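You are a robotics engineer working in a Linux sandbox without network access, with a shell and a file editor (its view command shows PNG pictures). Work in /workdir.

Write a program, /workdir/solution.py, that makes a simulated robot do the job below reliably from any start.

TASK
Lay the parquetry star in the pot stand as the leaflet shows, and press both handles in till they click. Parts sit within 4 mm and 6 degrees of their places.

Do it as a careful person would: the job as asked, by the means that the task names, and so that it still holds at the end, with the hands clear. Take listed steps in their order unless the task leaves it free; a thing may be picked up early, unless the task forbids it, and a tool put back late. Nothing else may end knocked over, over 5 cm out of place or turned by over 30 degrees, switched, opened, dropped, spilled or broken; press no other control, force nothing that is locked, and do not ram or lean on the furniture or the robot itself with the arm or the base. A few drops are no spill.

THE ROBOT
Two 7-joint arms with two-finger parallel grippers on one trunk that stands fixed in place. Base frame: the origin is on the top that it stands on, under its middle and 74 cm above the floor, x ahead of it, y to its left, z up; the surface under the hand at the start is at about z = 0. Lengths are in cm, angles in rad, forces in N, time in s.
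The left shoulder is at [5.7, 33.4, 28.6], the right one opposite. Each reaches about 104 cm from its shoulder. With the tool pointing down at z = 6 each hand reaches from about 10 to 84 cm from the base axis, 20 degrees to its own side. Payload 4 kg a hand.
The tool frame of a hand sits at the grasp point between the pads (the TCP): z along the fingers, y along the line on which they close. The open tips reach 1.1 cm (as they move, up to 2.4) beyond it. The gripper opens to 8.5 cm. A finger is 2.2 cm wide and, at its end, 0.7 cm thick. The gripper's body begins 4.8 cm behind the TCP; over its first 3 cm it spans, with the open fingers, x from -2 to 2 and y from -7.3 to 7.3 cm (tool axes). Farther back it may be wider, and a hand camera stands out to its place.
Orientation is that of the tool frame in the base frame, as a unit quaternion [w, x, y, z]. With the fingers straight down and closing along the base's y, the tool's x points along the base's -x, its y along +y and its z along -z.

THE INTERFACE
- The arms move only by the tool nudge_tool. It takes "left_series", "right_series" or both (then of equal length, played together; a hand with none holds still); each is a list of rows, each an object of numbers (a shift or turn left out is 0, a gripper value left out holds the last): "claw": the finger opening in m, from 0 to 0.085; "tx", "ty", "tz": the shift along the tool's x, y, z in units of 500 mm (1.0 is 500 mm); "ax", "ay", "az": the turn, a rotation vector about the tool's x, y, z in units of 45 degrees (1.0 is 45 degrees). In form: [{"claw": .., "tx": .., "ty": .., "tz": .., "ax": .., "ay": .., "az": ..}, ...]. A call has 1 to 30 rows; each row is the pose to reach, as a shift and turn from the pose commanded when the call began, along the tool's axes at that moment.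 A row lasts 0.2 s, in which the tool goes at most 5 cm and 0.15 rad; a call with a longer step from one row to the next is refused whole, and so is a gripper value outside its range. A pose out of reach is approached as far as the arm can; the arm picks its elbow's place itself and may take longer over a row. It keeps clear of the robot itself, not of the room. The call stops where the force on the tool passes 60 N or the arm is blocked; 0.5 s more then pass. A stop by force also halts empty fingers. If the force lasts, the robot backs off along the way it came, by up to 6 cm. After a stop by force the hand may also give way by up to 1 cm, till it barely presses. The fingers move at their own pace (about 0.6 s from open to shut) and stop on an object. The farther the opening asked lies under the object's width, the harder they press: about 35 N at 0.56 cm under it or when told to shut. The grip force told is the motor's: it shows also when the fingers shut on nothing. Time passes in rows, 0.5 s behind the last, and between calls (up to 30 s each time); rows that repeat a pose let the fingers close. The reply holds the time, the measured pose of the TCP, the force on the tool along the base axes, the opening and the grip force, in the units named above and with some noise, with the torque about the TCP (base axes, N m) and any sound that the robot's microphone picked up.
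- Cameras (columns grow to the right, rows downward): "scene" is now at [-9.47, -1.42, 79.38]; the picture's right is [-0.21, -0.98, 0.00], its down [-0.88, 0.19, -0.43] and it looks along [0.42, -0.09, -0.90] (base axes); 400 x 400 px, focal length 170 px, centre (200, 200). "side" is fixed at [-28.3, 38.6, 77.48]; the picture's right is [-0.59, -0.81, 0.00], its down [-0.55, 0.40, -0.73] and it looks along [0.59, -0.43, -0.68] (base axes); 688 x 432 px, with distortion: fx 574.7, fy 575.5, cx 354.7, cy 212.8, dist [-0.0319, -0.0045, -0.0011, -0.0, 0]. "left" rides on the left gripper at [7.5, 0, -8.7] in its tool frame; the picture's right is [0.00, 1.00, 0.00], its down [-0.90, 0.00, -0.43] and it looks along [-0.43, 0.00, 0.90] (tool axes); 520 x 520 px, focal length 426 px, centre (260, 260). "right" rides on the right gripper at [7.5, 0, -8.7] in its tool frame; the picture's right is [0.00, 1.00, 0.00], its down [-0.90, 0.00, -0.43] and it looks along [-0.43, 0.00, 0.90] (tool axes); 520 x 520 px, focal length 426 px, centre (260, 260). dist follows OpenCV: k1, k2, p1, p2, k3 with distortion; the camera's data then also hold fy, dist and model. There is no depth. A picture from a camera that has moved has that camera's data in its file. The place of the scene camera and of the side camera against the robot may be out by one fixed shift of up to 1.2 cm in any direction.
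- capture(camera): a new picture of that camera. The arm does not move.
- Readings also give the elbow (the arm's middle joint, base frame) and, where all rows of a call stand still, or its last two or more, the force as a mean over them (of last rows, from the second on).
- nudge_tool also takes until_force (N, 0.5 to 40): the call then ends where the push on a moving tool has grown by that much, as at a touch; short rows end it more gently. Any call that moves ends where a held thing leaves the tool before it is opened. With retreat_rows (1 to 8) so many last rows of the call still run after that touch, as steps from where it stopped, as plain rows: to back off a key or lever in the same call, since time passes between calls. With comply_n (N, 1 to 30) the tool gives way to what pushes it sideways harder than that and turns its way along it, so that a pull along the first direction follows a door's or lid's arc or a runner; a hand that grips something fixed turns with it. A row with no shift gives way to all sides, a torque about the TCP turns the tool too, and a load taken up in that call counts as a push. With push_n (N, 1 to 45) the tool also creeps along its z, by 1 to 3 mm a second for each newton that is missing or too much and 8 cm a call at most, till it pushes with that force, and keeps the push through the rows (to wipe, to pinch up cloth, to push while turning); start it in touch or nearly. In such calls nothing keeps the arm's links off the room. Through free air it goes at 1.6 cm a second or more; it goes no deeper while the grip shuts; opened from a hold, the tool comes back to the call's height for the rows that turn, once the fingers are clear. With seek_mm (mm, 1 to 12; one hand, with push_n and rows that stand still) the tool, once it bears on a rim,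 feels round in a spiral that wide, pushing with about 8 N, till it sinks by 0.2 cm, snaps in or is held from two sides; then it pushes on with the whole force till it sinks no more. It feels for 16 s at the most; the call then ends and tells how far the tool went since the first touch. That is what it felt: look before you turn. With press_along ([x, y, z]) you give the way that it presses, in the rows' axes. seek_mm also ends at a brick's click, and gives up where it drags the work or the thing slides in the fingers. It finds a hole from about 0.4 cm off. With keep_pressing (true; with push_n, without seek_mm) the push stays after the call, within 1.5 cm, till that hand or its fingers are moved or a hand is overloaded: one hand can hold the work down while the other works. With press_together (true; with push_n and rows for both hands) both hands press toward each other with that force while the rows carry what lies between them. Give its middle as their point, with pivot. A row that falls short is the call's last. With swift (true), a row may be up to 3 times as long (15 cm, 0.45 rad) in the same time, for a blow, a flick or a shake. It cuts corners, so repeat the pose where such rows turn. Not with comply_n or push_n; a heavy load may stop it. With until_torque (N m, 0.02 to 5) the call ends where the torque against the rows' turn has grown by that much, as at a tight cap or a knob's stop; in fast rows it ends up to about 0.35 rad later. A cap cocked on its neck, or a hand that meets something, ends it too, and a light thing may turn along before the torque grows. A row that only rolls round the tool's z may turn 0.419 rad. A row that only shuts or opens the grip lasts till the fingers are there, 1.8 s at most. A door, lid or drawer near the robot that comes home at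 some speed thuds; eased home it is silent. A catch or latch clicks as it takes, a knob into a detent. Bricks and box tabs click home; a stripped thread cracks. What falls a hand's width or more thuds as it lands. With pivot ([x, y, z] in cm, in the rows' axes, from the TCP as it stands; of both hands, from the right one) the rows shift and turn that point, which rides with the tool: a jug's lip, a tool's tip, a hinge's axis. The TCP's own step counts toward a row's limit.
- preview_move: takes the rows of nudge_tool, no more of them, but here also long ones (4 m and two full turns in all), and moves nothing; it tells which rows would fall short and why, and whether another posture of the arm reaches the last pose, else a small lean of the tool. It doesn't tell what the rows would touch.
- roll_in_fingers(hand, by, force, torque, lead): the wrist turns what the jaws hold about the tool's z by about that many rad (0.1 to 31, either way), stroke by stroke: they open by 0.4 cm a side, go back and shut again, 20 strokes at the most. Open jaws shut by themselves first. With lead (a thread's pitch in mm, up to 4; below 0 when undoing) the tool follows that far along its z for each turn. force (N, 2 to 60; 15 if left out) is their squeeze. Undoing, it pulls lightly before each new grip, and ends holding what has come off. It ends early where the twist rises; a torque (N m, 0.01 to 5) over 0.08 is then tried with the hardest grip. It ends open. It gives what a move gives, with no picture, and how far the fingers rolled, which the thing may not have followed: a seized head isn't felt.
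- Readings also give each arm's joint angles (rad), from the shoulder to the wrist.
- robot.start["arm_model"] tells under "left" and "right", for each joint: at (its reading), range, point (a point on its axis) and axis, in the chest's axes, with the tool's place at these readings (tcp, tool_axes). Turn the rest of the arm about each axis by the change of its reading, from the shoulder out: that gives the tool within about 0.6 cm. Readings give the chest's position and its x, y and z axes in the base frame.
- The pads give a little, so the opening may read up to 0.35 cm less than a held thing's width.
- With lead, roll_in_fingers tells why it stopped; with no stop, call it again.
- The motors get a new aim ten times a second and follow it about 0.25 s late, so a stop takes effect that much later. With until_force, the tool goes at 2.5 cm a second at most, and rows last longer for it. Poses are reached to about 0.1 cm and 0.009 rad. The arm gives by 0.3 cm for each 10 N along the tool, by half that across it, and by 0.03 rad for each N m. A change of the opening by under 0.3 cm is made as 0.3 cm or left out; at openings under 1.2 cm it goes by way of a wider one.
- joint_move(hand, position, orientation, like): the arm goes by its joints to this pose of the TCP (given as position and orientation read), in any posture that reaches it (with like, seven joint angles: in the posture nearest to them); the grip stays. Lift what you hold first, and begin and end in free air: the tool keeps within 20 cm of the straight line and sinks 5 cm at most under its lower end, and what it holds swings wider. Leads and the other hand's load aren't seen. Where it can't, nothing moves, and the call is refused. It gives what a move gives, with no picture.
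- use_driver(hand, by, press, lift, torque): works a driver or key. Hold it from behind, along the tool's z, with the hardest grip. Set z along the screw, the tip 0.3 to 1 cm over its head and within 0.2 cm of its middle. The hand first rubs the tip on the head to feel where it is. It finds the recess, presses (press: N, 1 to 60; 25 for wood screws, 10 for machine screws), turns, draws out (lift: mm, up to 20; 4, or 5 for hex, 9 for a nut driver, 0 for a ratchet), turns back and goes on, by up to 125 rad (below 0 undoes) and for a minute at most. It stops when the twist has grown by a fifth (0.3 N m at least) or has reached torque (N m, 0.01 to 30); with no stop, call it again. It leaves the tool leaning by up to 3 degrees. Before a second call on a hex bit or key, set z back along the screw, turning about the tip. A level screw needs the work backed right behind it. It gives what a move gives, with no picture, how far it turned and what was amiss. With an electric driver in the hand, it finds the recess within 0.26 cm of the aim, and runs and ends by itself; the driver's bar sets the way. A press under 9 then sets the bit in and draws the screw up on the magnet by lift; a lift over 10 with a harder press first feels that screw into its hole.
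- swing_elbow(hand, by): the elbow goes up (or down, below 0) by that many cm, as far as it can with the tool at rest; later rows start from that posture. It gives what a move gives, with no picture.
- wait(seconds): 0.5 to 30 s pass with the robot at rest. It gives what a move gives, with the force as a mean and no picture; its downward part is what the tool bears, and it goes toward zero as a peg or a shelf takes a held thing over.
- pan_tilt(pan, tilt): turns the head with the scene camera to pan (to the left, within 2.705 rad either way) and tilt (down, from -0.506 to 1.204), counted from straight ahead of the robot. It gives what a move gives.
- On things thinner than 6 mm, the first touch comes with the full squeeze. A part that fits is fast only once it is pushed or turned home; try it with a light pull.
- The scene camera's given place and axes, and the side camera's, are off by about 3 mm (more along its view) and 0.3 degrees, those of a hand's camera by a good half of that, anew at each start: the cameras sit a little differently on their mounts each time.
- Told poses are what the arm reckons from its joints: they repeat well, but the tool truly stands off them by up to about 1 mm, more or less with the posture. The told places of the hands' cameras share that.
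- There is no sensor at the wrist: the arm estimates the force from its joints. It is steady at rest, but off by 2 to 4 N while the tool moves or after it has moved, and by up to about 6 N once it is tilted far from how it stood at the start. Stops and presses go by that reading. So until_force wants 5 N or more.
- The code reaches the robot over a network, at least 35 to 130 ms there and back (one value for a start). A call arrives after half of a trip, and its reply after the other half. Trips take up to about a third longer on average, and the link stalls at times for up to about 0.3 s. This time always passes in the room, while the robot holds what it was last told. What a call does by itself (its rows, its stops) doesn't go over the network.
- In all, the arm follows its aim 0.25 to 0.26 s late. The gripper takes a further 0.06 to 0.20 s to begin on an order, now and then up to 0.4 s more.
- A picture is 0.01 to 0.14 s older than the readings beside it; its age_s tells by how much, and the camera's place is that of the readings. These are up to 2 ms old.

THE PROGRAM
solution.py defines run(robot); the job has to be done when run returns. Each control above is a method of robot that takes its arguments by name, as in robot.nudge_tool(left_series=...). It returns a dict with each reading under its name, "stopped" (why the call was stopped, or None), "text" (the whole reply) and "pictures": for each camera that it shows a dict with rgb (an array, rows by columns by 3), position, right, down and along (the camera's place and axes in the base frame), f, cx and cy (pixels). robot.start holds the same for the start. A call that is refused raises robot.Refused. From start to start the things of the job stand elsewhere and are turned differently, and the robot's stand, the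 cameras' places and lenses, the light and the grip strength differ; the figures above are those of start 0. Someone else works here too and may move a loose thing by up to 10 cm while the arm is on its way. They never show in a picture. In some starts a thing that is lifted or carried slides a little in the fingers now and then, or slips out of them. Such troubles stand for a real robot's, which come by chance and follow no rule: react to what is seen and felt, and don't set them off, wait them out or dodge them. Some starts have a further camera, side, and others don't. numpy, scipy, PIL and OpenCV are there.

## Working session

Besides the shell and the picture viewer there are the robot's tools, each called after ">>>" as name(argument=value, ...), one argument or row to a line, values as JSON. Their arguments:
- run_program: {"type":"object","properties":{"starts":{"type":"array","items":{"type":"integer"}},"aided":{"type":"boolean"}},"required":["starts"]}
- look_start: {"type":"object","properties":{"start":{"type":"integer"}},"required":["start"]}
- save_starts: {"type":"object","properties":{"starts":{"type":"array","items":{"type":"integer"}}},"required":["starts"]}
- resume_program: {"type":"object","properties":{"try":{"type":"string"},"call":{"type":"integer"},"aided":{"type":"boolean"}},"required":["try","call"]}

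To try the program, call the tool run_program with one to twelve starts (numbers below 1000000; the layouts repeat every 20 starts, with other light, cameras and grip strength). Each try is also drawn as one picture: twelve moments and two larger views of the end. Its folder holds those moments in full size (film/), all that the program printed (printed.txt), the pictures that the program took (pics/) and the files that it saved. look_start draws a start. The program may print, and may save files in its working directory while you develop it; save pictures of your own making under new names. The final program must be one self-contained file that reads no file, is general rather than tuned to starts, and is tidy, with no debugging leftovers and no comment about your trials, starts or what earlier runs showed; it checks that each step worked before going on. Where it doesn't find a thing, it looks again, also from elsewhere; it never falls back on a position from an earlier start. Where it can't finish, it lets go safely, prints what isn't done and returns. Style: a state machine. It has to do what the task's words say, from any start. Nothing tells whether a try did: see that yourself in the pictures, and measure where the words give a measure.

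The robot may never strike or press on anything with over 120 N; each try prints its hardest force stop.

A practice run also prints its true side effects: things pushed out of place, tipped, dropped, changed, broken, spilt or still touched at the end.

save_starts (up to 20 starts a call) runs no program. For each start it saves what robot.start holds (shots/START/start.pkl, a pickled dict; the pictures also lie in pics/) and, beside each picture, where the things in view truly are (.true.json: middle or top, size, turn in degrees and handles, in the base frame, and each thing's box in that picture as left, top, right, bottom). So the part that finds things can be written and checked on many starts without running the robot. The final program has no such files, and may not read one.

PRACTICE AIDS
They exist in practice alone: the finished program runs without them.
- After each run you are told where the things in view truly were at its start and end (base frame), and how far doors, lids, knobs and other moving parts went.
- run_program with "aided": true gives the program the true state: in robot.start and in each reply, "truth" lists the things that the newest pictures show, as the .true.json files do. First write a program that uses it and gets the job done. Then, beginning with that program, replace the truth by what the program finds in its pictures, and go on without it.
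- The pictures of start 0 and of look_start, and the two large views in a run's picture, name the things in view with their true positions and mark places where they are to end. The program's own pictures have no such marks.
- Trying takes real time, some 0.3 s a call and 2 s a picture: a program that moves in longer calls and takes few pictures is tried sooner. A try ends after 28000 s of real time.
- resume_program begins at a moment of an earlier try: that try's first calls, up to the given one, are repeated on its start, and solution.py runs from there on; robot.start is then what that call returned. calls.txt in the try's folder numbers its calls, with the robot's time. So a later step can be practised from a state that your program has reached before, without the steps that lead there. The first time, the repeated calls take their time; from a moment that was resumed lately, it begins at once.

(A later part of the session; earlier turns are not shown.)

```bash
cd /workdir && cat src/vision.py src/parts.py
```

```text
# ---------------------------------------------------------------- pictures and edge fitting

def box_corners(x, y, z):
    return np.array([(a, b, c) for a in x for b in y for c in z], float)


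def finger_solids(width):
    """Convex pieces, in the tool frame, that cover the fingers at this opening."""
    tip, half = finger_reach(width), width / 2
    solids = []
    for s in (-1, 1):
        pad = box_corners((-1.1, 1.1), (s * half, s * (half + 0.7)), (tip - 3.8, tip))
        back = box_corners((-0.9, 0.9), (s * half, s * (half + 1.35)), (tip - 4.0, tip - 0.6))
        joint = box_corners((-1.8, 1.8), (s * (half - 0.2), s * (half + 3.0)), (tip - 5.7, tip - 3.9))
        knuckle = box_corners((-2.0, 2.0), (s * 0.5, s * 7.0), (-7.5,))
        solids += [pad, back, joint, np.vstack([joint[::2], knuckle])]
    return solids


class View:
    """A hand camera's picture, with the camera's corrected place and the fingers masked out."""

    def __init__(self, picture, tool, width, mount, tint):
        axes = np.stack([picture["right"], picture["down"], picture["along"]], axis=1)
        self.camera = tool @ mount @ tool.inverse() @ Pose(picture["position"], axes)
        self.picture, self.tool, self.width, self.tint = picture, tool, width, tint
        self.f = float(picture["f"])
        self.centre = np.array([picture["cx"], picture["cy"]], float) - 0.5
        self.rgb = cv2.GaussianBlur(np.asarray(picture["rgb"], np.float32), (0, 0), 0.6)
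        self.whole = np.ones(self.rgb.shape[:2], np.uint8)
        self.free = self.without([tool(solid) for solid in finger_solids(width)], self.whole)

    def corrected(self, mount, tint):
        return View(self.picture, self.tool, self.width, mount, tint)

    def project(self, points):
        local = (np.asarray(points, float) - self.camera.p) @ self.camera.R
        return self.centre + self.f * local[..., :2] / np.maximum(local[..., 2:], 0.5)

    def back(self, pixel, z):
        """The point at the height z that shows at this pixel."""
        sight = self.camera.R @ np.append((pixel - self.centre) / self.f, 1)
        return self.camera.p + sight * (z - self.camera.p[2]) / min(sight[2], -0.05)

    def shows(self, points):
        """The share of the points that lie in the usable part of the picture."""
        return float(self.sees(self.project(points)).mean())

    def without(self, solids, mask=None, margin=3):
        """The mask of usable pixels, less those that the convex solids cover."""
        mask = (self.free if mask is None else mask).copy()
        for solid in solids:
            hull = cv2.convexHull(np.clip(self.project(solid), -3000, 3000).round().astype(np.int32))
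            cv2.fillConvexPoly(mask, hull, 0)
            cv2.polylines(mask, [hull], True, 0, max(1, 2 * margin))
        return mask

    def overlap(self, solids, patch, mask=None):
        """How well the convex solids cover the patch's pixels about them, and only those."""
        outlines = [self.project(solid) for solid in solids]
        low, high = (np.clip(end(np.vstack(outlines), axis=0) + rim, 0, patch.shape[::-1]).astype(int)
                     for end, rim in ((np.min, -15), (np.max, 15)))
        if np.any(high <= low):
            return 0.0
        window = np.s_[low[1]:high[1], low[0]:high[0]]
        covered = np.zeros(patch[window].shape, np.uint8)
        for outline in outlines:
            cv2.fillConvexPoly(covered, cv2.convexHull(np.clip(outline - low, -3000, 3000).round().astype(np.int32)), 1)
        usable = (self.free if mask is None else mask)[window]
        return (usable & covered & patch[window]).sum() / max(1, (usable & (covered | patch[window])).sum())

    def sample(self, image, uv, mode=cv2.INTER_LINEAR):
        grid = np.asarray(uv, np.float32).reshape(-1, uv.shape[-2], 2)
        values = cv2.remap(image, grid[..., 0], grid[..., 1], mode)
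        return values.reshape(uv.shape[:-1] + image.shape[2:])

    def sees(self, uv, mask=None):
        return self.sample(self.free if mask is None else mask, uv, cv2.INTER_NEAREST) > 0

    def tones(self, rgb):
        """Brightness, red over green and green over blue, as logarithms against the grey board."""
        log = np.log(rgb + 4) - self.tint
        return np.stack([log[..., 1], log[..., 0] - log[..., 1], log[..., 1] - log[..., 2]], axis=-1)


class Edges:
    """The steps that a picture shows near a model's edges, which are cut into short pieces."""

    POINTS, PEAKS = 10, 5

    def __init__(self, view, pose, segments, reach, mask=None, image=None, piece=22.0):
        """With an `image`, only steps count at which it falls from a segment's left to its right."""
        self.view = view
        ends = pose(segments)
        pixels = view.project(ends)
        counts = np.clip(np.round(np.linalg.norm(pixels[:, 1] - pixels[:, 0], axis=1) / piece), 1, 20).astype(int)
        self.source = np.repeat(np.arange(len(ends)), counts)
        rank = np.concatenate([np.arange(n) for n in counts])
        t = (rank[:, None] + (np.arange(self.POINTS) + 0.5) / self.POINTS) / counts[self.source, None]
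        a, b = ends[self.source, :1], ends[self.source, 1:]
        points = a + t[..., None] * (b - a)
        uv = view.project(points)
        along = unit(uv[:, -1] - uv[:, 0])
        normal = np.stack([-along[:, 1], along[:, 0]], axis=1)
        offsets = np.arange(-np.ceil(reach) - 2, np.ceil(reach) + 3)
        grid = uv[:, :, None] + offsets[:, None] * normal[:, None, None]
        seen = view.sees(grid, mask)
        values = view.sample(view.rgb if image is None else image[..., None], grid)
        both = seen[:, :, 2:] & seen[:, :, :-2]
        number = both.sum(axis=1)
        share = both[..., None] / np.maximum(number, 1)[:, None, :, None]
        slope = ((values[:, :, 2:] - values[:, :, :-2]) / 2 * share).sum(axis=1)
        if image is None:
            size = np.linalg.norm(slope, axis=-1) / np.sqrt(3)
            contrast = size / ((values[:, :, 1:-1] * share).sum(axis=1).mean(axis=-1) + 20)
        else:
            size = contrast = np.maximum(0, -slope[..., 0])
        good = number >= 0.6 * self.POINTS
        left, mid, right = size[:, :-2], size[:, 1:-1], size[:, 2:]
        peak = (mid > left) & (mid >= right) & good[:, :-2] & good[:, 1:-1] & good[:, 2:]
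        place = offsets[2:-2] + 0.5 * (left - right) / np.minimum(left - 2 * mid + right, -1e-9)
        weight = peak * contrast[:, 1:-1] ** 2 / (contrast[:, 1:-1] ** 2 + 0.025 ** 2)
        weight *= 0.7 + 0.3 * size[:, 1:-1] / ((size * good).max(axis=1, keepdims=True) + 1e-9)
        best = np.argsort(-weight, axis=1)[:, :self.PEAKS]
        keep = good[:, good.shape[1] // 2]
        self.place = np.take_along_axis(np.where(peak, place, 0), best, axis=1)[keep]
        self.weight = np.take_along_axis(weight, best, axis=1)[keep]
        self.point, self.normal, self.source = points.mean(axis=1)[keep], normal[keep], self.source[keep]
        self.shown = float(keep.mean())

    def gains(self, origin, axes):
        """Pixels that each piece moves across itself for a shift along, and a turn about, the axes."""
        motions = [np.broadcast_to(a, self.point.shape) for a in axes.T]
        motions += [np.cross(a, self.point - origin) for a in axes.T]
        here = self.view.project(self.point)
        return np.stack([np.sum((self.view.project(self.point + 1e-3 * m) - here) * self.normal, axis=1) / 1e-3
                         for m in motions], axis=1)


class Fit:
    """A fitted pose, the share of its visible edges that were found, and the share and count of those visible."""

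    def __init__(self, pose, match=0.0, shown=0.0, count=0):
        self.pose, self.match, self.shown, self.count = pose, match, shown, count


def view_slips(found):
    """Pixels that each piece moves for the errors between views, which grow as the hand turns between them."""
    views = list(dict.fromkeys(edges.view for edges in found))
    apart = max(np.linalg.norm(rotvec(view.tool.R @ views[0].tool.R.T)) for view in views)
    slip = (len(views) > 1) * (0.4 + 1.2 * min(1.0, apart))
    return slip * np.block([[edges.normal * (edges.view is view) for view in views] for edges in found])


def fit_pose(guess, find_edges, sigma, axes=np.eye(3), reaches=(12, 5, 4), sharp=0.8):
    """Moves a model until its edges lie on those in the pictures.

    find_edges(pose, reach) gives a list of Edges; sigma tells how far the guess may be out, as
    shifts along and turns about the axes (0 holds it); reaches are the search widths in pixels,
    and sharp is how well an edge is expected to fit.
    """
    sigma = np.asarray(sigma, float)
    random = np.random.default_rng(0)
    moved, pose = np.zeros(6), guess
    for reach in reaches:
        found = find_edges(pose, reach)
        if sum(len(e.point) for e in found) < 4:
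            return Fit(guess)
        gain = np.hstack([np.vstack([e.gains(pose.p, axes) for e in found]) * sigma, view_slips(found)])
        place, weight = np.vstack([e.place for e in found]), np.vstack([e.weight for e in found])
        size = gain.shape[1]
        state = np.pad(moved, (0, size - 6))
        tries = random.normal(size=(48, size)) * np.minimum(1, 0.45 * reach / (np.abs(gain).max(axis=0) + 1e-9))
        tries[0] = 0
        for blur in np.geomspace(max(sharp, reach / 5), max(sharp, reach / 12), 8):
            miss = place - (tries @ gain.T)[..., None]
            likely = weight * np.exp(-0.5 * (miss / blur) ** 2)
            share = likely / (likely.sum(axis=2, keepdims=True) + 0.12) / blur ** 2
            curvature = (share.sum(axis=2)[:, None] * gain.T) @ gain + np.eye(size)
            pull = (share * miss).sum(axis=2) @ gain - (state + tries)
            tries += np.linalg.solve(curvature, pull[..., None])[..., 0]
        miss = place - (tries @ gain.T)[..., None]
        likely = (weight * np.exp(-0.5 * (miss / blur) ** 2)).max(axis=2)
        best = np.argmax(np.log(likely + 0.12).sum(axis=1) - 0.5 * np.sum((state + tries) ** 2, axis=1))
        moved += tries[best, :6]
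        step = tries[best, :6] * sigma
        pose = Pose(pose.p + axes @ step[:3], turn(axes @ step[3:]) @ pose.R)
    match = (weight * (np.abs(miss[best]) < 2 * sharp)).max(axis=1).mean()
    return Fit(pose, float(match), float(np.mean([e.shown for e in found])), len(place))


def ring(points, z=None):
    """The sides of a closed outline as segments."""
    points = np.asarray(points, float)
    if z is not None:
        points = np.column_stack([points, np.full(len(points), z)])
    return np.stack([points, np.roll(points, -1, axis=0)], axis=1)


def trimmed(segments, cut):
    way = unit(segments[:, 1] - segments[:, 0])
    return np.stack([segments[:, 0] + cut * way, segments[:, 1] - cut * way], axis=1)


def prism_edges(outline, bottom, bevel, eye):
    """The edges that show from `eye` on a prism whose top lies at z = 0, left of its outline."""
    sides = ring(outline, 0.0)
    edges = []
    for side, out in zip(sides, np.cross(unit(sides[:, 1] - sides[:, 0]), UP)):
        sight = eye - side.mean(axis=0)
        facing = sight @ out / max(sight[2], 1e-3)
        if facing > 0 and bottom is not None:
            edges.append(side + bottom * UP)
        if facing > 0.12 or bottom is None:
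            edges.append(side - bevel / 2 * (out + UP))
        elif facing <= 0:
            edges.append(side - bevel * (UP if facing > -1 else out))
    return np.array(edges)


def fit_model(guess, views, edges, sigma, axes=np.eye(3), reaches=(12, 5, 4), hiding=(), sharp=0.8):
    """fit_pose for a model given as edges(eye), in views in which some solids may hide it."""
    masks = [view.without(hiding) for view in views]
    return fit_pose(guess, lambda pose, reach: [Edges(view, pose, edges(pose.inverse()(view.camera.p)), reach, mask)
                                                for view, mask in zip(views, masks)], sigma, axes, reaches, sharp)


class Grid:
    """Square cells over a part of the table; rows run along x, columns along y."""

    def __init__(self, low, high, cell):
        self.low, self.cell = np.array(low[:2], float), cell
        self.xy = np.stack(np.meshgrid(np.arange(low[0], high[0], cell), np.arange(low[1], high[1], cell),
                                       indexing="ij"), axis=-1)
        self.shape = self.xy.shape[:2]

    def index(self, points):
        cells = np.round((np.asarray(points)[..., :2] - self.low) / self.cell).astype(int)
        return np.clip(cells[..., 0], 0, self.shape[0] - 1), np.clip(cells[..., 1], 0, self.shape[1] - 1)

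    def cover(self, outline):
        """Which cells lie inside the outline."""
        corners = (np.asarray(outline)[:, 1::-1] - self.low[::-1]) / self.cell
        return cv2.fillPoly(np.zeros(self.shape, np.uint8), [np.round(corners * 16).astype(np.int32)], 1, shift=4) > 0

    def from_above(self, view, z):
        """The view's colours on the level z, and which cells it sees."""
        uv = view.project(np.dstack([self.xy, np.full(self.shape, z)]))
        return view.sample(view.rgb, uv), view.sees(uv)

    def mosaic(self, views, z, measure):
        """The mean over the views of measure(tones); 0 where none sees."""
        total, count = np.zeros(self.shape), np.zeros(self.shape)
        for view in views:
            rgb, seen = self.from_above(view, z)
            total += seen * measure(view.tones(rgb))
            count += seen
        return (total / np.maximum(count, 1)).astype(np.float32)

    def search(self, image, inside, around, yaws):
        """For each cell the best contrast between the outlines `inside` and what else `around` covers, and its yaw."""
        half = self.cell * np.ceil(np.linalg.norm(around, axis=1).max() / self.cell)
        patch = Grid((-half, -half), (half + self.cell / 2,) * 2, self.cell)
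        scores = []
        for yaw in yaws:
            R = rot_z(yaw)[:2, :2]
            core = np.any([patch.cover(outline @ R.T) for outline in inside], axis=0)
            rest = patch.cover(around @ R.T) & ~core
            kernel = (core / core.sum() - rest / rest.sum()).astype(np.float32)
            scores.append(cv2.filter2D(image, -1, kernel, borderType=cv2.BORDER_CONSTANT))
        return np.max(scores, axis=0), np.asarray(yaws)[np.argmax(scores, axis=0)]

    def peaks(self, score, yaw, z, floor, apart):
        """Poses at the score's local maxima over `floor`, the best first."""
        top = (score >= ndimage.maximum_filter(score, 2 * int(apart / self.cell) + 1)) & (score > floor)
        cells = sorted(zip(*np.nonzero(top)), key=lambda cell: -score[cell])
        return [Pose([*self.xy[cell], z], rot_z(yaw[cell])) for cell in cells]


# ---------------------------------------------------------------- the things of the job

def rectangle(x0, x1, y0, y1):
    return np.array([(x0, y0), (x1, y0), (x1, y1), (x0, y1)], float)


def polygon(radius, corners):
    return np.array([radius * heading(2 * np.pi * k / corners)[:2] for k in range(corners)])


def prism(outline, bottom, top=0.0):
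    return np.vstack([ring(outline, z)[:, 0] for z in (bottom, top)])


def rod(*rings):
    """Points on circles about the z axis, each given by its height and radius."""
    return np.vstack([ring(polygon(radius, 14), z)[:, 0] for z, radius in rings])


TABLE = Grid((4, -76), (70, 78), 0.4)
BOARD, BOARD_TOP = rectangle(-13.5, 13.5, -35, 35), 0.9
HOLDERS, HOLDER_TOP = [rectangle(-4, 4, y - 1.25, y + 1.25) for y in (-31.2, 31.2)], 2.3
LEAFLET = np.array([(x, y, z) for x, z in ((0, 0), (19.3, 0), (19.3, 26.5)) for y in (-21, 21)])

STAND_TOP, STAND_DEPTH, STAND_HEIGHT = 2.6, 0.68, 1.7
RIM_INSIDE, RIM_OUTSIDE = polygon(8.44, 6), polygon(9.78, 6)
TABS = [s * rectangle(-3.98, 3.98, 8.47, 11.15) for s in (1, -1)]
HOLE_LINE, PEG_SPACING = 9.81, 4.8

TILE, TILE_WIDTH, TILE_THICKNESS = polygon(1, 4) * [3.52, 2.03], 3.55, 1.3
TILE_BODY, TILE_FLIP = [prism(TILE, -TILE_THICKNESS)], Pose(-TILE_THICKNESS * UP, rot_x(np.pi))

BAR_LENGTH, BAR_WIDTH, COLLAR, PEG_END = 7.0, 1.2, 2.9, 4.0
HANDLE = [rod((-3.5, 0.33), (-3.23, 0.6), (3.23, 0.6), (3.5, 0.33)) @ rot_x(np.pi / 2)]
HANDLE += [piece + (0, side * PEG_SPACING / 2, 0) for side in (-1, 1) for piece in (
    rod((0, 0.37), (-COLLAR, 0.37)), rod((-2.42, 0.37), (-2.68, 0.65), (-COLLAR, 0.65)),
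    rod((-COLLAR, 0.23), (0.08 - PEG_END, 0.23), (-PEG_END, 0.15)))]


def finger_edges(width):
    tip, edges = finger_reach(width), []
    for s in (-1, 1):
        inner, rubber, outer = s * (width / 2 + np.array([0, 0.142, 0.654]))
        edges += [[(1.1, outer, tip - 3.5), (1.1, outer, tip - 0.45)],
                  [(1.1, rubber, tip - 3.5), (1.1, rubber, tip - 0.45)],
                  [(1.1, rubber + 0.06 * s, tip - 3.75), (1.1, outer - 0.04 * s, tip - 3.75)],
                  [(-1.1, inner, tip - 3.55), (-1.1, inner, tip - 0.6)],
                  [(0.6, inner, tip), (-0.5, inner, tip)]]
    return np.array(edges)


def camera_mount(views):
    """How a hand camera sits off its told place, from the fingers in the mean of its pictures."""
    view = copy.copy(views[0])
    view.rgb, view.free = np.mean([v.rgb for v in views], axis=0), view.whole
    told = Pose(view.camera.p, view.tool.R)
    edges = (told.inverse() @ view.tool)(finger_edges(view.width))
    fit = fit_model(told, [view], lambda eye: edges, [0.17] * 3 + [0.002] * 3, told.R, (20, 6, 3))
    return view.tool.inverse() @ told @ fit.pose.inverse() @ view.tool, fit.match


def board_tint(views):
    """A camera's colour for the grey board, which is the cooler of the two colours near the robot."""
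    tops = [TABLE.from_above(view, BOARD_TOP) for view in views]
    log = np.log(np.vstack([rgb[seen & (TABLE.xy[..., 0] < 40)] for rgb, seen in tops]) + 4)
    warm = np.clip((log[:, 0] - log[:, 2] + 1) * 80, 0, 255).astype(np.uint8)
    cool = warm < np.median(warm[warm >= np.percentile(warm, 50)]) - 30
    return np.median(log[cool], axis=0)


def warmth(tones):
    """1 on wood, 0 on the grey board and on paper."""
    return np.clip((tones[..., 1] + tones[..., 2] - 0.15) / 0.25, 0, 1)


def find_board(views):
    score, yaw = TABLE.search(TABLE.mosaic(views, BOARD_TOP, lambda t: 0.5 - warmth(t)), [BOARD],
                              BOARD + 2 * np.sign(BOARD), rad(np.arange(-20, 21, 2)))
    for guess in TABLE.peaks(score, yaw, BOARD_TOP, 0.3, 30)[:1]:
        return fit_model(guess, views, lambda eye: ring(BOARD, 0.0), [0.5, 0.5, 0, 0, 0, 0.02]).pose
    return None


def find_leaflet(views, board):
    """The middle of the leaflet's lower edge, with x pointing to its back."""
    paper = TABLE.mosaic(views, 0.0, lambda t: (t[..., 0] > -0.3) * (1 - warmth(t)))
    paper[TABLE.cover(board(ring(BOARD + 0.5 * np.sign(BOARD), 0.0)[:, 0]))] = 0
    score, yaw = TABLE.search(paper, [rectangle(0, 2.4, -21, 21)], rectangle(-2.4, 2.4, -24, 24),
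                              board.yaw + rad(np.arange(-30, 31, 1.5)))
    edges = LEAFLET[[(0, 1), (0, 4), (1, 5)],]
    for guess in TABLE.peaks(score, yaw, 0.0, 0.35, 30)[:1]:
        return fit_model(guess, views, lambda eye: edges, [0.4, 0.7, 0, 0, 0, 0.02]).pose
    return None


def stand_edges(eye):
    outer = prism_edges(RIM_OUTSIDE, -STAND_HEIGHT, 0.03, eye)
    edges = [trimmed(outer[np.abs(outer[:, 0, 1] - outer[:, 1, 1]) > 1], 0.3),
             trimmed(prism_edges(RIM_INSIDE[::-1], -STAND_DEPTH, 0.03, eye), 0.3)]
    for tab in TABS:
        sides = prism_edges(tab, -STAND_HEIGHT, 0.03, eye)
        edges.append(trimmed(sides[np.abs(sides[:, :, 1]).mean(axis=1) > 9], 0.15))
    edges += [ring(polygon(0.32, 6) + (x * PEG_SPACING / 2, y * HOLE_LINE), 0.0) for x in (-1, 1) for y in (-1, 1)]
    return np.vstack(edges)


def fit_stand(guess, views, hiding=(), slack=0.25):
    sigma = [slack, slack, 0.08, 0.002, 0.002, slack / 8]
    fit = fit_model(Pose([*guess.p[:2], STAND_TOP], guess.R), views, stand_edges, sigma,
                    reaches=(8 + 40 * slack, 6, 4), hiding=hiding)
    x, y, z = fit.pose.p
    fit.pose = Pose([x, y, np.clip(z, STAND_TOP - 0.1, STAND_TOP + 0.1)], rot_z(fit.pose.yaw))
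    return fit


def find_stand(views, yaw=0.0):
    """The stand's fit, with its x axis the nearer of the two ways to `yaw`."""
    score, yaws = TABLE.search(TABLE.mosaic(views, STAND_TOP, warmth), [RIM_OUTSIDE, *TABS], polygon(13, 16),
                               yaw + rad(np.arange(-90, 90, 4)))
    fits = [fit_stand(guess, views, slack=0.5) for guess in TABLE.peaks(score, yaws, STAND_TOP, 0.2, 6)[:3]]
    return max((fit for fit in fits if fit.match > 0.55), key=lambda fit: fit.match, default=None)


def tile_edges(eye):
    if eye[2] < -TILE_THICKNESS / 2:
        return TILE_FLIP(tile_edges(TILE_FLIP(eye)))
    if unit(eye)[2] > 0.3:
        return trimmed(prism_edges(TILE, -TILE_THICKNESS, 0.08, eye), 0.3)
    down = TILE_THICKNESS * UP
    faces = [(a, b, b - down, a - down) for a, b in ring(TILE, 0.0) if np.cross(b - a, UP) @ (eye - a) > 0]
    return trimmed(np.vstack([ring(face) for face in faces] + [ring(TILE, 0.0)] * int(eye[2] > 0)), 0.2)


def tile_top_edges(eye):
    return trimmed(prism_edges(TILE, None, 0.06, eye), 0.3)


def brassness(tones):
    return np.clip((tones[..., 2] - tones[..., 1] - 0.15) / 0.3, 0, 1)


def tile_tones(tones):
    """Where each of the tiles' colours shows."""
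    bright, red, yellow = np.moveaxis(tones, -1, 0)
    warm, pink = red + yellow, red - yellow
    return {"red": (pink > 0.36) & (red > 0.42),
            "black": (pink < 0.17) & ((pink > 0.025) & (warm < 0.3) & (bright < 0.4) | (warm < 0.6) & (bright < -1.35)),
            "cream": (pink + warm / 2 < 0.145) & (warm > 0.12) & (abs(pink + 0.14) < 0.16) & (bright > -1.15)}


def colour_patches(view):
    """For each kind of part, the pixels of its colour."""
    patches = {kind: ndimage.binary_opening(ndimage.binary_closing(pixels), np.ones((5, 5)))
               for kind, pixels in tile_tones(view.tones(cv2.blur(view.rgb, (5, 5)))).items()}
    brass = (brassness(view.tones(view.rgb)) > 0.5) & (view.rgb[..., 0] > 25)
    patches["handle"] = ndimage.binary_opening(brass, np.ones((3, 3)))
    return {kind: ndimage.binary_fill_holes(pixels & (view.free > 0)) for kind, pixels in patches.items()}


def tile_colour(pose, views):
    """The colour of most of the face of a tile at this pose, or None."""
    spots = pose([a * np.append(TILE[0], 0) + b * np.append(TILE[1], 0)
                  for a in np.linspace(-0.7, 0.7, 9) for b in np.linspace(-0.7, 0.7, 9) if abs(a) + abs(b) < 0.75])
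    tones = []
    for view in views:
        uv = view.project(spots)
        tones += list(view.tones(view.sample(cv2.blur(view.rgb, (5, 5)), uv))[view.sees(uv)])
    if len(tones) < 10:
        return None
    shares = tile_tones(np.array(tones))
    colour = max(shares, key=lambda name: shares[name].mean())
    return colour if shares[colour].mean() > 0.6 else None


def stands_out(pose, views):
    """Whether a tile at this pose differs from what lies beside it along all the sides that are seen."""
    sides = trimmed(ring(TILE, 0.0), 0.6)
    along = sides[:, 1:] - sides[:, :1]
    spots, out = sides[:, :1] + np.linspace(0, 1, 9)[:, None] * along, np.cross(unit(along), UP)
    contrast = np.full(4, -1.0)
    for view in views:
        inner, outer = (np.hstack([view.project(pose(spots + k * out)) for k in ks]) for ks in ((-.35, -.6), (.25, .5)))
        steps = (view.tones(view.sample(view.rgb, inner)) - view.tones(view.sample(view.rgb, outer))) * [0.3, 1, 1]
        for k, seen in enumerate(view.sees(inner) & view.sees(outer)):
            if seen.mean() > 0.4:
                contrast[k] = max(contrast[k], np.linalg.norm(np.median(steps[k][seen], axis=0)))
    return np.all(np.abs(contrast) > 0.045)


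def tile_guesses(view, z=2.0):
    """Places where the view shows four edges in the shape of a tile."""
    middle = view.back(view.centre, z)
    half = 0.7 * np.linalg.norm(middle - view.camera.p)
    grid = Grid(middle - half, middle + half, 0.15)
    rgb, seen = grid.from_above(view, z)
    seen = cv2.erode(seen.astype(np.uint8), np.ones((3, 3)))[..., None]
    log = np.log(rgb + 20)
    dx, dy = (cv2.Sobel(log, -1, *order, scale=1 / 8) * seen for order in ((0, 1), (1, 0)))
    angles, lines = rad(np.arange(0, 180, 7.5)), []
    for angle in angles:
        c, s = np.cos(angle), np.sin(angle)
        ends = np.round(16 * (10 + 10 * np.array([[s, c], [-s, -c]]))).astype(int).tolist()
        kernel = cv2.line(np.zeros((21, 21), np.uint8), *ends, 255, 1, cv2.LINE_AA, 4).astype(np.float32)
        slope = cv2.filter2D(c * dy - s * dx, -1, kernel / kernel.sum())
        size = np.mean(slope ** 2, axis=-1)
        lines.append(cv2.dilate(size / (size + 0.035 ** 2), np.ones((3, 3))))
    scores = []
    for k, angle in enumerate(angles):
        sides = []
        for turned in (-4, 4):
            way = heading(angle - rad(7.5 * turned))[:2] * np.linalg.norm(TILE[0] - TILE[1]) / 2
            for shift in (way, -way):
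                sides.append(np.roll(lines[(k + turned) % len(lines)], np.round(shift / grid.cell).astype(int), (0, 1)))
        scores.append((np.mean(sides, axis=0) + np.min(sides, axis=0)) / 2)
    return grid.peaks(np.max(scores, axis=0), angles[np.argmax(scores, axis=0)], z, 0.3, 1.2)


def fit_tile(guess, views, flat=False):
    sigma = [0.3, 0.3, 0.06, 0, 0, 0.1] if flat else [0.3, 0.3, 0.4, 0.17, 0.17, 0.1]
    fit = fit_model(guess, views, tile_edges, sigma)
    if fit.pose.R[2, 2] < 0:
        fit.pose = fit.pose @ TILE_FLIP
    return fit


def silhouette(solids, eye):
    """The outline of convex solids as seen from `eye`, as segments with the solids on their left."""
    axes = turn(swing(UP, unit(np.vstack(solids).mean(axis=0) - eye)))

    def flat(points):
        local = (points - eye) @ axes
        return (100 * local[..., :2] / local[..., 2:]).astype(np.float32)

    hulls = [solid[cv2.convexHull(flat(solid), returnPoints=False)[::-1, 0]] for solid in solids]
    edges = []
    for hull in hulls:
        others = [flat(other) for other in hulls if other is not hull]
        for a, b in ring(hull):
            cuts = np.linspace(a, b, 2 + int(np.linalg.norm(b - a) / 0.6))
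            edges += [pair for pair in zip(cuts, cuts[1:]) if all(
                cv2.pointPolygonTest(other, flat(np.mean(pair, axis=0)).tolist(), True) < -0.3 for other in others)]
    return np.array(edges)


def fit_handle(guess, views, sigma=(0.4, 0.4, 0.4, 0.2, 0.2, 0.2), axes=np.eye(3), reaches=(12, 5, 4)):
    images = [brassness(view.tones(view.rgb)) for view in views]

    def find_edges(pose, reach):
        outlines = [silhouette(HANDLE, pose.inverse()(view.camera.p)) for view in views]
        return [Edges(view, pose, outline, reach, image=shown) for view, outline, image in zip(views, outlines, images)
                for shown in ((image, None) if reach > 4 else (None,))]

    return fit_pose(guess, find_edges, sigma, axes, reaches)
```

```bash
cd /workdir && cat src/scene.py
```

```text
# ---------------------------------------------------------------- what is where

ORDER = ("cream", "black", "red", "handle")
HALF_TURN = Pose([0, 0, 0], rot_z(np.pi))


def lattice(x, y, z, step):
    axes = [np.linspace(a, b, 1 + int(np.ceil(abs(b - a) / step))) for a, b in (x, y, z)]
    return np.stack(np.meshgrid(*axes), axis=-1).reshape(-1, 3)


HAND_BODY = np.vstack([lattice((-2.6, 2.6), (-8, 8), (-9.5, -3), 2.2), lattice((6, 10.6), (-2, 2), (-12, -7.7), 2.2),
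                       lattice((-6, -3), (-2.5, 2.5), (-12.5, -7.7), 2.5), lattice((3, 8.6), (-5.2, 5.2), (-17, -13), 2.7),
                       lattice((-4.5, 4.5), (-4.5, 4.5), (-35, -10), 3)])


HANDLE_POINTS = np.vstack([HANDLE[0] * [1, 0.4, 1], *HANDLE])[::2]
TILE_POINTS = np.vstack([prism(size * np.vstack([np.linspace(a, b, 5, endpoint=False) for a, b in ring(TILE)]),
                               -TILE_THICKNESS) for size in (1, 0.5)])


@functools.cache
def hand_points(width):
    """Points that fill the hand at this opening, in the tool frame."""
    tip, half = finger_reach(width), width / 2
    finger = np.vstack([lattice((-0.85, 0.85), (half, half + 0.66), (tip, tip), 0.45),
                        lattice((-1.1, 1.1), (half, half + 0.66), (tip - 3.7, tip - 0.25), 0.7),
                        lattice((-0.8, 0.8), (half + 1.35, half + 1.35), (tip - 3.9, tip - 1.1), 0.8),
                        lattice((-1.8, 1.8), (half, half + 3), (tip - 5.7, tip - 3.9), 1.5)])
    return np.vstack([finger, finger * [1, -1, 1], HAND_BODY])


class Room:
    """Convex obstacles on the table."""

    def __init__(self, solids):
        self.solids = [(s.min(axis=0), s.max(axis=0), ConvexHull(s).equations) for s in solids]

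    def gap(self, points, enough=3.0):
        """The least distance of the points from the table and the obstacles, up to `enough`."""
        gap = min(enough, points[:, 2].min())
        for low, high, planes in self.solids:
            near = points[np.all((points > low - gap - 1) & (points < high + gap + 1), axis=1)] if gap > -1 else ()
            if len(near):
                gap = min(gap, (near @ planes[:, :3].T + planes[:, 3]).max(axis=1).min())
        return gap


class Thing:
    """A tile (origin: the middle of its top, x along it) or a handle (the bar's middle, y along it, pegs at -z)."""

    def __init__(self, kind, pose):
        self.kind, self.pose, self.seen_closely = kind, pose, False
        self.failures, self.failed_arm = 0.0, None
        self.is_handle = kind == "handle"
        self.middle = -UP * (1.0 if self.is_handle else TILE_THICKNESS / 2)
        self.body = self.points()[self.points()[:, 2] > -COLLAR - 0.01] - self.middle

    def fail(self, weight, arm=None):
        self.failures, self.failed_arm = self.failures + weight, arm

    def solids(self):
        return [self.pose(solid) for solid in (HANDLE if self.is_handle else TILE_BODY)]

    def points(self):
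        """Points on the thing, in its own frame."""
        return HANDLE_POINTS if self.is_handle else TILE_POINTS

    def shown(self, view):
        """The share of the thing that is in the view, if that looks down on it steeply enough."""
        return view.shows(self.pose(self.points())) * (unit(view.camera.p - self.pose.p)[2] > 0.6)

    def covers(self, other, view):
        """Whether the other thing is of this kind and shows in the same spot of the view."""
        outline = cv2.convexHull(view.project(self.pose(self.points())).astype(np.float32))
        return other.kind == self.kind and cv2.pointPolygonTest(
            outline, view.project(other.pose(other.middle)).tolist(), False) > 0

    def attitudes(self):
        """The ways in which such a thing may lie, lean or stand."""
        if self.is_handle:
            return [rot_z(yaw) @ rot_x(roll) @ rot_y(tilt) for yaw in rad(np.arange(0, 360, 12))
                    for roll in rad([0, 14, -14]) for tilt in rad([0, 65, 90, 115, 140]) if tilt or not roll]
        leans = [tilt * heading(axis) for tilt in rad([18, 36, 60]) for axis in rad([0, 30, 90, 150, 180, 210, 270, 330])]
        leans += [np.zeros(3)] + [rad(90) * heading(axis) for axis in rad([30, 150, 210, 330])]
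        return [rot_z(yaw) @ turn(lean) for yaw in rad(np.arange(0, 180, 15)) for lean in leans]


class Place:
    """Where a part belongs, in the stand's frame.

    filled: the part is there; true: it is seen not to lie askew; home: it is felt to be down, or has clicked.
    """

    def __init__(self, kind, pose):
        self.kind, self.pose, self.seen = kind, pose, None
        self.filled, self.true, self.home, self.tries = False, False, False, 0


def leaflet_pattern():
    """A cream and black star, red tiles between its points and a handle on each tab.

    The tiles are set about a millimetre toward the middle, which keeps them off the rim.
    """
    top = TILE_THICKNESS - STAND_DEPTH
    rings = (("cream", (-90, 30, 150), 3.6, 0), ("black", (90, -30, -150), 3.6, 0), ("red", range(0, 360, 60), 6.22, 90))
    return ([Place(kind, Pose(radius * heading(rad(angle)) + top * UP, rot_z(rad(angle + across))))
             for kind, angles, radius, across in rings for angle in angles]
            + [Place("handle", Pose((0, side * HOLE_LINE, COLLAR), rot_z(np.pi / 2))) for side in (-1, 1)])


class Scene:
    """The board, the leaflet, the stand with its places, and the loose parts."""

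    def __init__(self, arms):
        self.posts = [np.array([0.0, 0.0, 0.0])] + [arm.shoulder * [1, 1, 0] for arm in arms]
        self.board = self.leaflet = self.stand = None
        self.places, self.loose, self.missing = leaflet_pattern(), [], []

    def laid(self):
        return [Thing(place.kind, self.stand @ place.pose) for place in self.places if place.filled]

    def open_places(self):
        """The places of the step that is due."""
        for kind in ORDER:
            places = [place for place in self.places if place.kind == kind and not place.filled]
            if places:
                return places
        return []

    def room(self, without=None):
        solids = [self.board(prism(BOARD, -BOARD_TOP)), self.leaflet(LEAFLET),
                  *(self.board(prism(holder, 0, HOLDER_TOP - BOARD_TOP)) for holder in HOLDERS),
                  *(self.stand(prism(outline, -STAND_HEIGHT)) for outline in (RIM_OUTSIDE, *TABS)),
                  *(post + prism(polygon(6, 8), 0, 12) for post in self.posts)]
        return Room(solids + [s for thing in self.laid() + self.loose if thing is not without for s in thing.solids()])

    def level(self, points, tiles=()):
        """The heights of what a loose part would lie on at these points, counting the given loose tiles."""
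        layers = [(self.board, BOARD, BOARD_TOP), *((self.board, holder, HOLDER_TOP) for holder in HOLDERS),
                  *((self.stand, outline, STAND_TOP) for outline in (RIM_OUTSIDE, *TABS)),
                  (self.stand, RIM_INSIDE, STAND_TOP - STAND_DEPTH),
                  *((tile.pose, 1.04 * TILE, STAND_TOP - STAND_DEPTH + TILE_THICKNESS)
                    for tile in self.laid() if not tile.is_handle),
                  *((tile.pose, TILE, tile.pose.p[2]) for tile in tiles)]
        heights = np.zeros(np.shape(points)[:-1])
        for frame, outline, z in layers:
            offset, way = frame.inverse()(points)[..., None, :2] - outline, np.roll(outline, -1, axis=0) - outline
            inside = np.all(way[:, 0] * offset[..., 1] > way[:, 1] * offset[..., 0], axis=-1)
            heights = np.where(inside, z, heights)
        return heights

    def on_table(self, p, view):
        """Whether the view shows the table at this point, and not the leaflet or the robot."""
        hiding = [self.leaflet(LEAFLET), *(post + prism(polygon(6, 8), 0, 12) for post in self.posts)]
        return 0 < p[0] and abs(p[1]) < 76 and view.sees(view.project(p[None]), view.without(hiding, view.whole))[0]

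    def over_stand(self, thing):
        x, y, _ = self.stand.inverse()(thing.pose.p)
        return np.hypot(x, y) < 10 or (abs(x) < 6 and abs(y) < 13)

    def refit_stand(self, views, hiding=(), slack=0.25):
        fit = fit_stand(self.stand, views, [*hiding, *(s for thing in self.laid() for s in thing.solids())], slack)
        if fit.match < 0.62 + 0.02 * max(0, 16 - fit.count) or fit.count < 8:
            return False
        self.stand = fit.pose
        return True

    def relocate_stand(self, views, hiding=()):
        """Finds the stand again, also if it has been moved."""
        if self.refit_stand(views, hiding):
            return True
        fit = find_stand(views, self.stand.yaw)
        if fit:
            self.stand = fit.pose
        return fit is not None

    def judge(self, place, views):
        """Notes whether the views show the right tile in the place, and how far it lies off."""
        pose = self.stand @ place.pose
        fit = fit_model(pose, views, tile_top_edges, [0.25, 0.25, 0.2, 0.03, 0.03, 0.06], reaches=(14, 7, 5), sharp=1.3)
        off = pose.inverse() @ fit.pose
        shift, turned = np.hypot(*off.p[:2]), abs(off.yaw)
        place.filled = bool(fit.match > 0.6 and shift < 0.8 and turned < rad(12) and off.p[2] < 1.0
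                            and tile_colour(fit.pose, views) == place.kind)
        place.true = bool(place.filled and shift < 0.33 and turned < rad(5))
        place.home, place.seen = place.home and place.filled, fit.pose
        self.note = f"m {fit.match:.2f} off {off.p} yaw {np.degrees(off.yaw):.1f}"

    def levels_about(self, points, slack, tiles=()):
        """The levels all round each point, at the distance `slack`."""
        return self.level(points[..., None, :] + ring(polygon(slack, 5), 0.0)[:, 0], tiles)

    def supports(self, thing):
        """The loose tiles on which the part might lie."""
        return [other for other in self.loose if not other.is_handle and other.pose.tilt < rad(15)
                and flat_distance(other.pose.p, thing.pose.p) < 8 and not self.same(thing, other)]

    def unrest(self, thing):
        """How far the part is from resting: sunk into what is under it, afloat, or hanging over its support."""
        points = thing.pose(thing.middle + thing.body)
        sunk = self.levels_about(points, 0.45).min(axis=-1) - points[:, 2]
        touch = self.levels_about(points, 0.45, self.supports(thing)).max(axis=-1) - points[:, 2]
        contacts = points[touch > min(0.0, touch.max()) - 0.15 - 0.4 * np.sin(min(thing.pose.tilt, 0.6)), :2]
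        inside = cv2.pointPolygonTest(cv2.convexHull(contacts.astype(np.float32)), thing.pose(thing.middle)[:2].tolist(), True)
        return 4 * np.clip(sunk.max() - 0.05, 0, 0.6) + np.clip(-touch.max(), 0, 1) + np.clip(-inside, 0, 1.5)

    def rate(self, thing, fit, views, patches):
        """How well a part's fit agrees with the edges and colours in the views, and with what it must rest on."""
        beside = [s for other in self.laid() if other.kind == thing.kind for s in other.solids()]
        overlap = np.mean([view.overlap(thing.solids(), patches[view][thing.kind], view.without(beside)) for view in views])
        self.terms = (round(fit.match, 2), round(fit.shown, 2), round(overlap, 2), round(self.unrest(thing), 2))
        return fit.match * np.sqrt(overlap * np.sqrt(fit.shown)) - 0.13 * self.unrest(thing) + 0.14 * (thing.pose.tilt < 1e-3)

    def fits_near(self, guess, views):
        """Fits of a part near the guess; for a tile also those that lie flat on what is under it."""
        if guess.is_handle:
            return [fit_handle(guess.pose, views, (0.6, 0.6, 0.6, 0.2, 0.2, 0.2), reaches=(24, 12, 5, 4))]
        fits = [fit_tile(guess.pose, views)]
        free, eye = fits[0].pose, views[-1].camera.p
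        for ground in np.unique(self.level(free(0.8 * TILE_POINTS), self.supports(guess))) if free.tilt < rad(25) else ():
            p = eye + (free.p - eye) * (ground + TILE_THICKNESS - eye[2]) / (free.p[2] - eye[2])
            fits.append(fit_tile(Pose(p, rot_z(free.yaw)), views, flat=True))
        return [fit for fit in fits if fit.match > 0.62 and fit.shown > 0.45 and (
            fit.pose.tilt > rad(50) or tile_colour(fit.pose, views) == guess.kind and stands_out(fit.pose, views))]

    def outline_guesses(self, view, known):
        """Tiles whose outline shows in the view, more or less level."""
        for guess in tile_guesses(view):
            pixel = view.project(guess.p)
            if not any(flat_distance(view.back(pixel, tile.pose.p[2]), tile.pose.p) < 1.0 and not tile.is_handle
                       and abs(wrap(guess.yaw - tile.pose.yaw, np.pi)) < rad(20) for tile in known):
                guess = Pose(view.back(pixel, max(2.0, self.level(guess.p) + 1.0)), guess.R)
                colour = tile_colour(guess, [view])
                if colour:
                    yield Thing(colour, guess)

    def patch_guesses(self, view, known, patches):
        """For each patch of a part's colour that the known parts do not explain, the poses that cover it best."""
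        for kind in ORDER:
            usable = view.without([s for thing in known if thing.kind == kind for s in thing.solids()])
            patch = patches[kind] & (usable > 0)
            labels, count = ndimage.label(ndimage.binary_dilation(patch, iterations=3 if kind == "handle" else 1))
            for label in range(1, count + 1):
                pixels = np.argwhere(patch & (labels == label))[:, ::-1]
                p = view.back(pixels.mean(axis=0), 2.0)
                area = len(pixels) * (np.linalg.norm(p - view.camera.p) / view.f) ** 2
                if not (3.5 < area < 36 and self.on_table(p, view) and unit(view.camera.p - p)[2] > 0.6):
                    continue
                model = Thing(kind, Pose(p))
                attitudes = np.array(model.attitudes())
                shapes = model.body @ attitudes.transpose(0, 2, 1)
                sight, middles = (p - view.camera.p) / (p - view.camera.p)[2], np.tile(p, (len(attitudes), 1))
                for _ in range(2):
                    points = middles[:, None] + shapes[:, ::2]
                    ground = self.levels_about(points, 0.6, self.supports(model)).min(axis=-1)
                    middles += np.max(ground - points[..., 2], axis=1, keepdims=True) * sight
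                things = [Thing(kind, Pose(middle - R @ model.middle, R)) for middle, R in zip(middles, attitudes)]
                overlaps = np.array([view.overlap(thing.solids(), patch, usable) for thing in things])
                best = []
                for k in np.argsort(-overlaps)[:40]:
                    if overlaps[k] > (0.35 if model.is_handle else 0.6) and all(
                            np.linalg.norm(rotvec(attitudes[k] @ other.pose.R.T)) > 0.4 for other in best):
                        best.append(things[k])
                yield from (thing for thing in best[:6] if thing.shown(view) > 0.8)

    def find_parts(self, views, known):
        """The loose parts that the views show, besides those known."""
        patches = {view: colour_patches(view) for view in views}
        laid, rated = self.laid(), []

        def consider(guess, source):
            near = [view for view in views if view is not source and guess.shown(view) > 0.5]
            for fit in self.fits_near(guess, near + [source]):
                thing = Thing(guess.kind, fit.pose)
                rated.append((self.rate(thing, fit, near + [source], patches), thing, source))
                thing.terms = (round(rated[-1][0], 2), len(near) + 1, *self.terms)

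        def certain():
            return laid + known + [thing for score, thing, _ in rated if score > (0.65 if thing.is_handle else 0.85)]

        for old in self.loose:
            if old not in known:
                consider(old, max(views, key=old.shown))
        for view in views:
            for guess in self.outline_guesses(view, certain()):
                if self.on_table(guess.pose.p, view) and guess.shown(view):
                    consider(guess, view)
        for view in views:
            for guess in self.patch_guesses(view, certain(), patches[view]):
                consider(guess, view)
        parts = []
        for score, thing, view in sorted(rated, key=lambda entry: -entry[0]):
            if (score > (0.3 if thing.is_handle else 0.48) and not any(other.covers(thing, view) for other in known + parts)
                    and not any(self.same(thing, other, 1.5) for other in laid)):
                parts.append(thing)
        return parts

    @staticmethod
    def same(a, b, within=3.0):
        return a.kind == b.kind and flat_distance(a.pose(a.middle), b.pose(b.middle)) < within

    def scan(self, views):
        """Brings the list of loose parts up to date with what the views show."""
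        self.loose = [old for old in self.loose if not any(self.same(old, part, 1.5) for part in self.laid())]
        unseen = [old for old in self.loose if max(map(old.shown, views)) < 0.9]
        found = self.find_parts(views, unseen)
        self.missing += [old for old in self.loose if old not in unseen]
        self.loose = unseen
        for new in found:
            thing = min((old for old in self.missing if self.same(old, new)), default=new,
                        key=lambda old: flat_distance(old.pose.p, new.pose.p))
            if thing is not new:
                self.missing.remove(thing)
                thing.pose = min((new.pose, new.pose @ HALF_TURN),
                                 key=lambda pose: np.linalg.norm(rotvec(pose.R @ thing.pose.R.T)))
            self.loose.append(thing)
```

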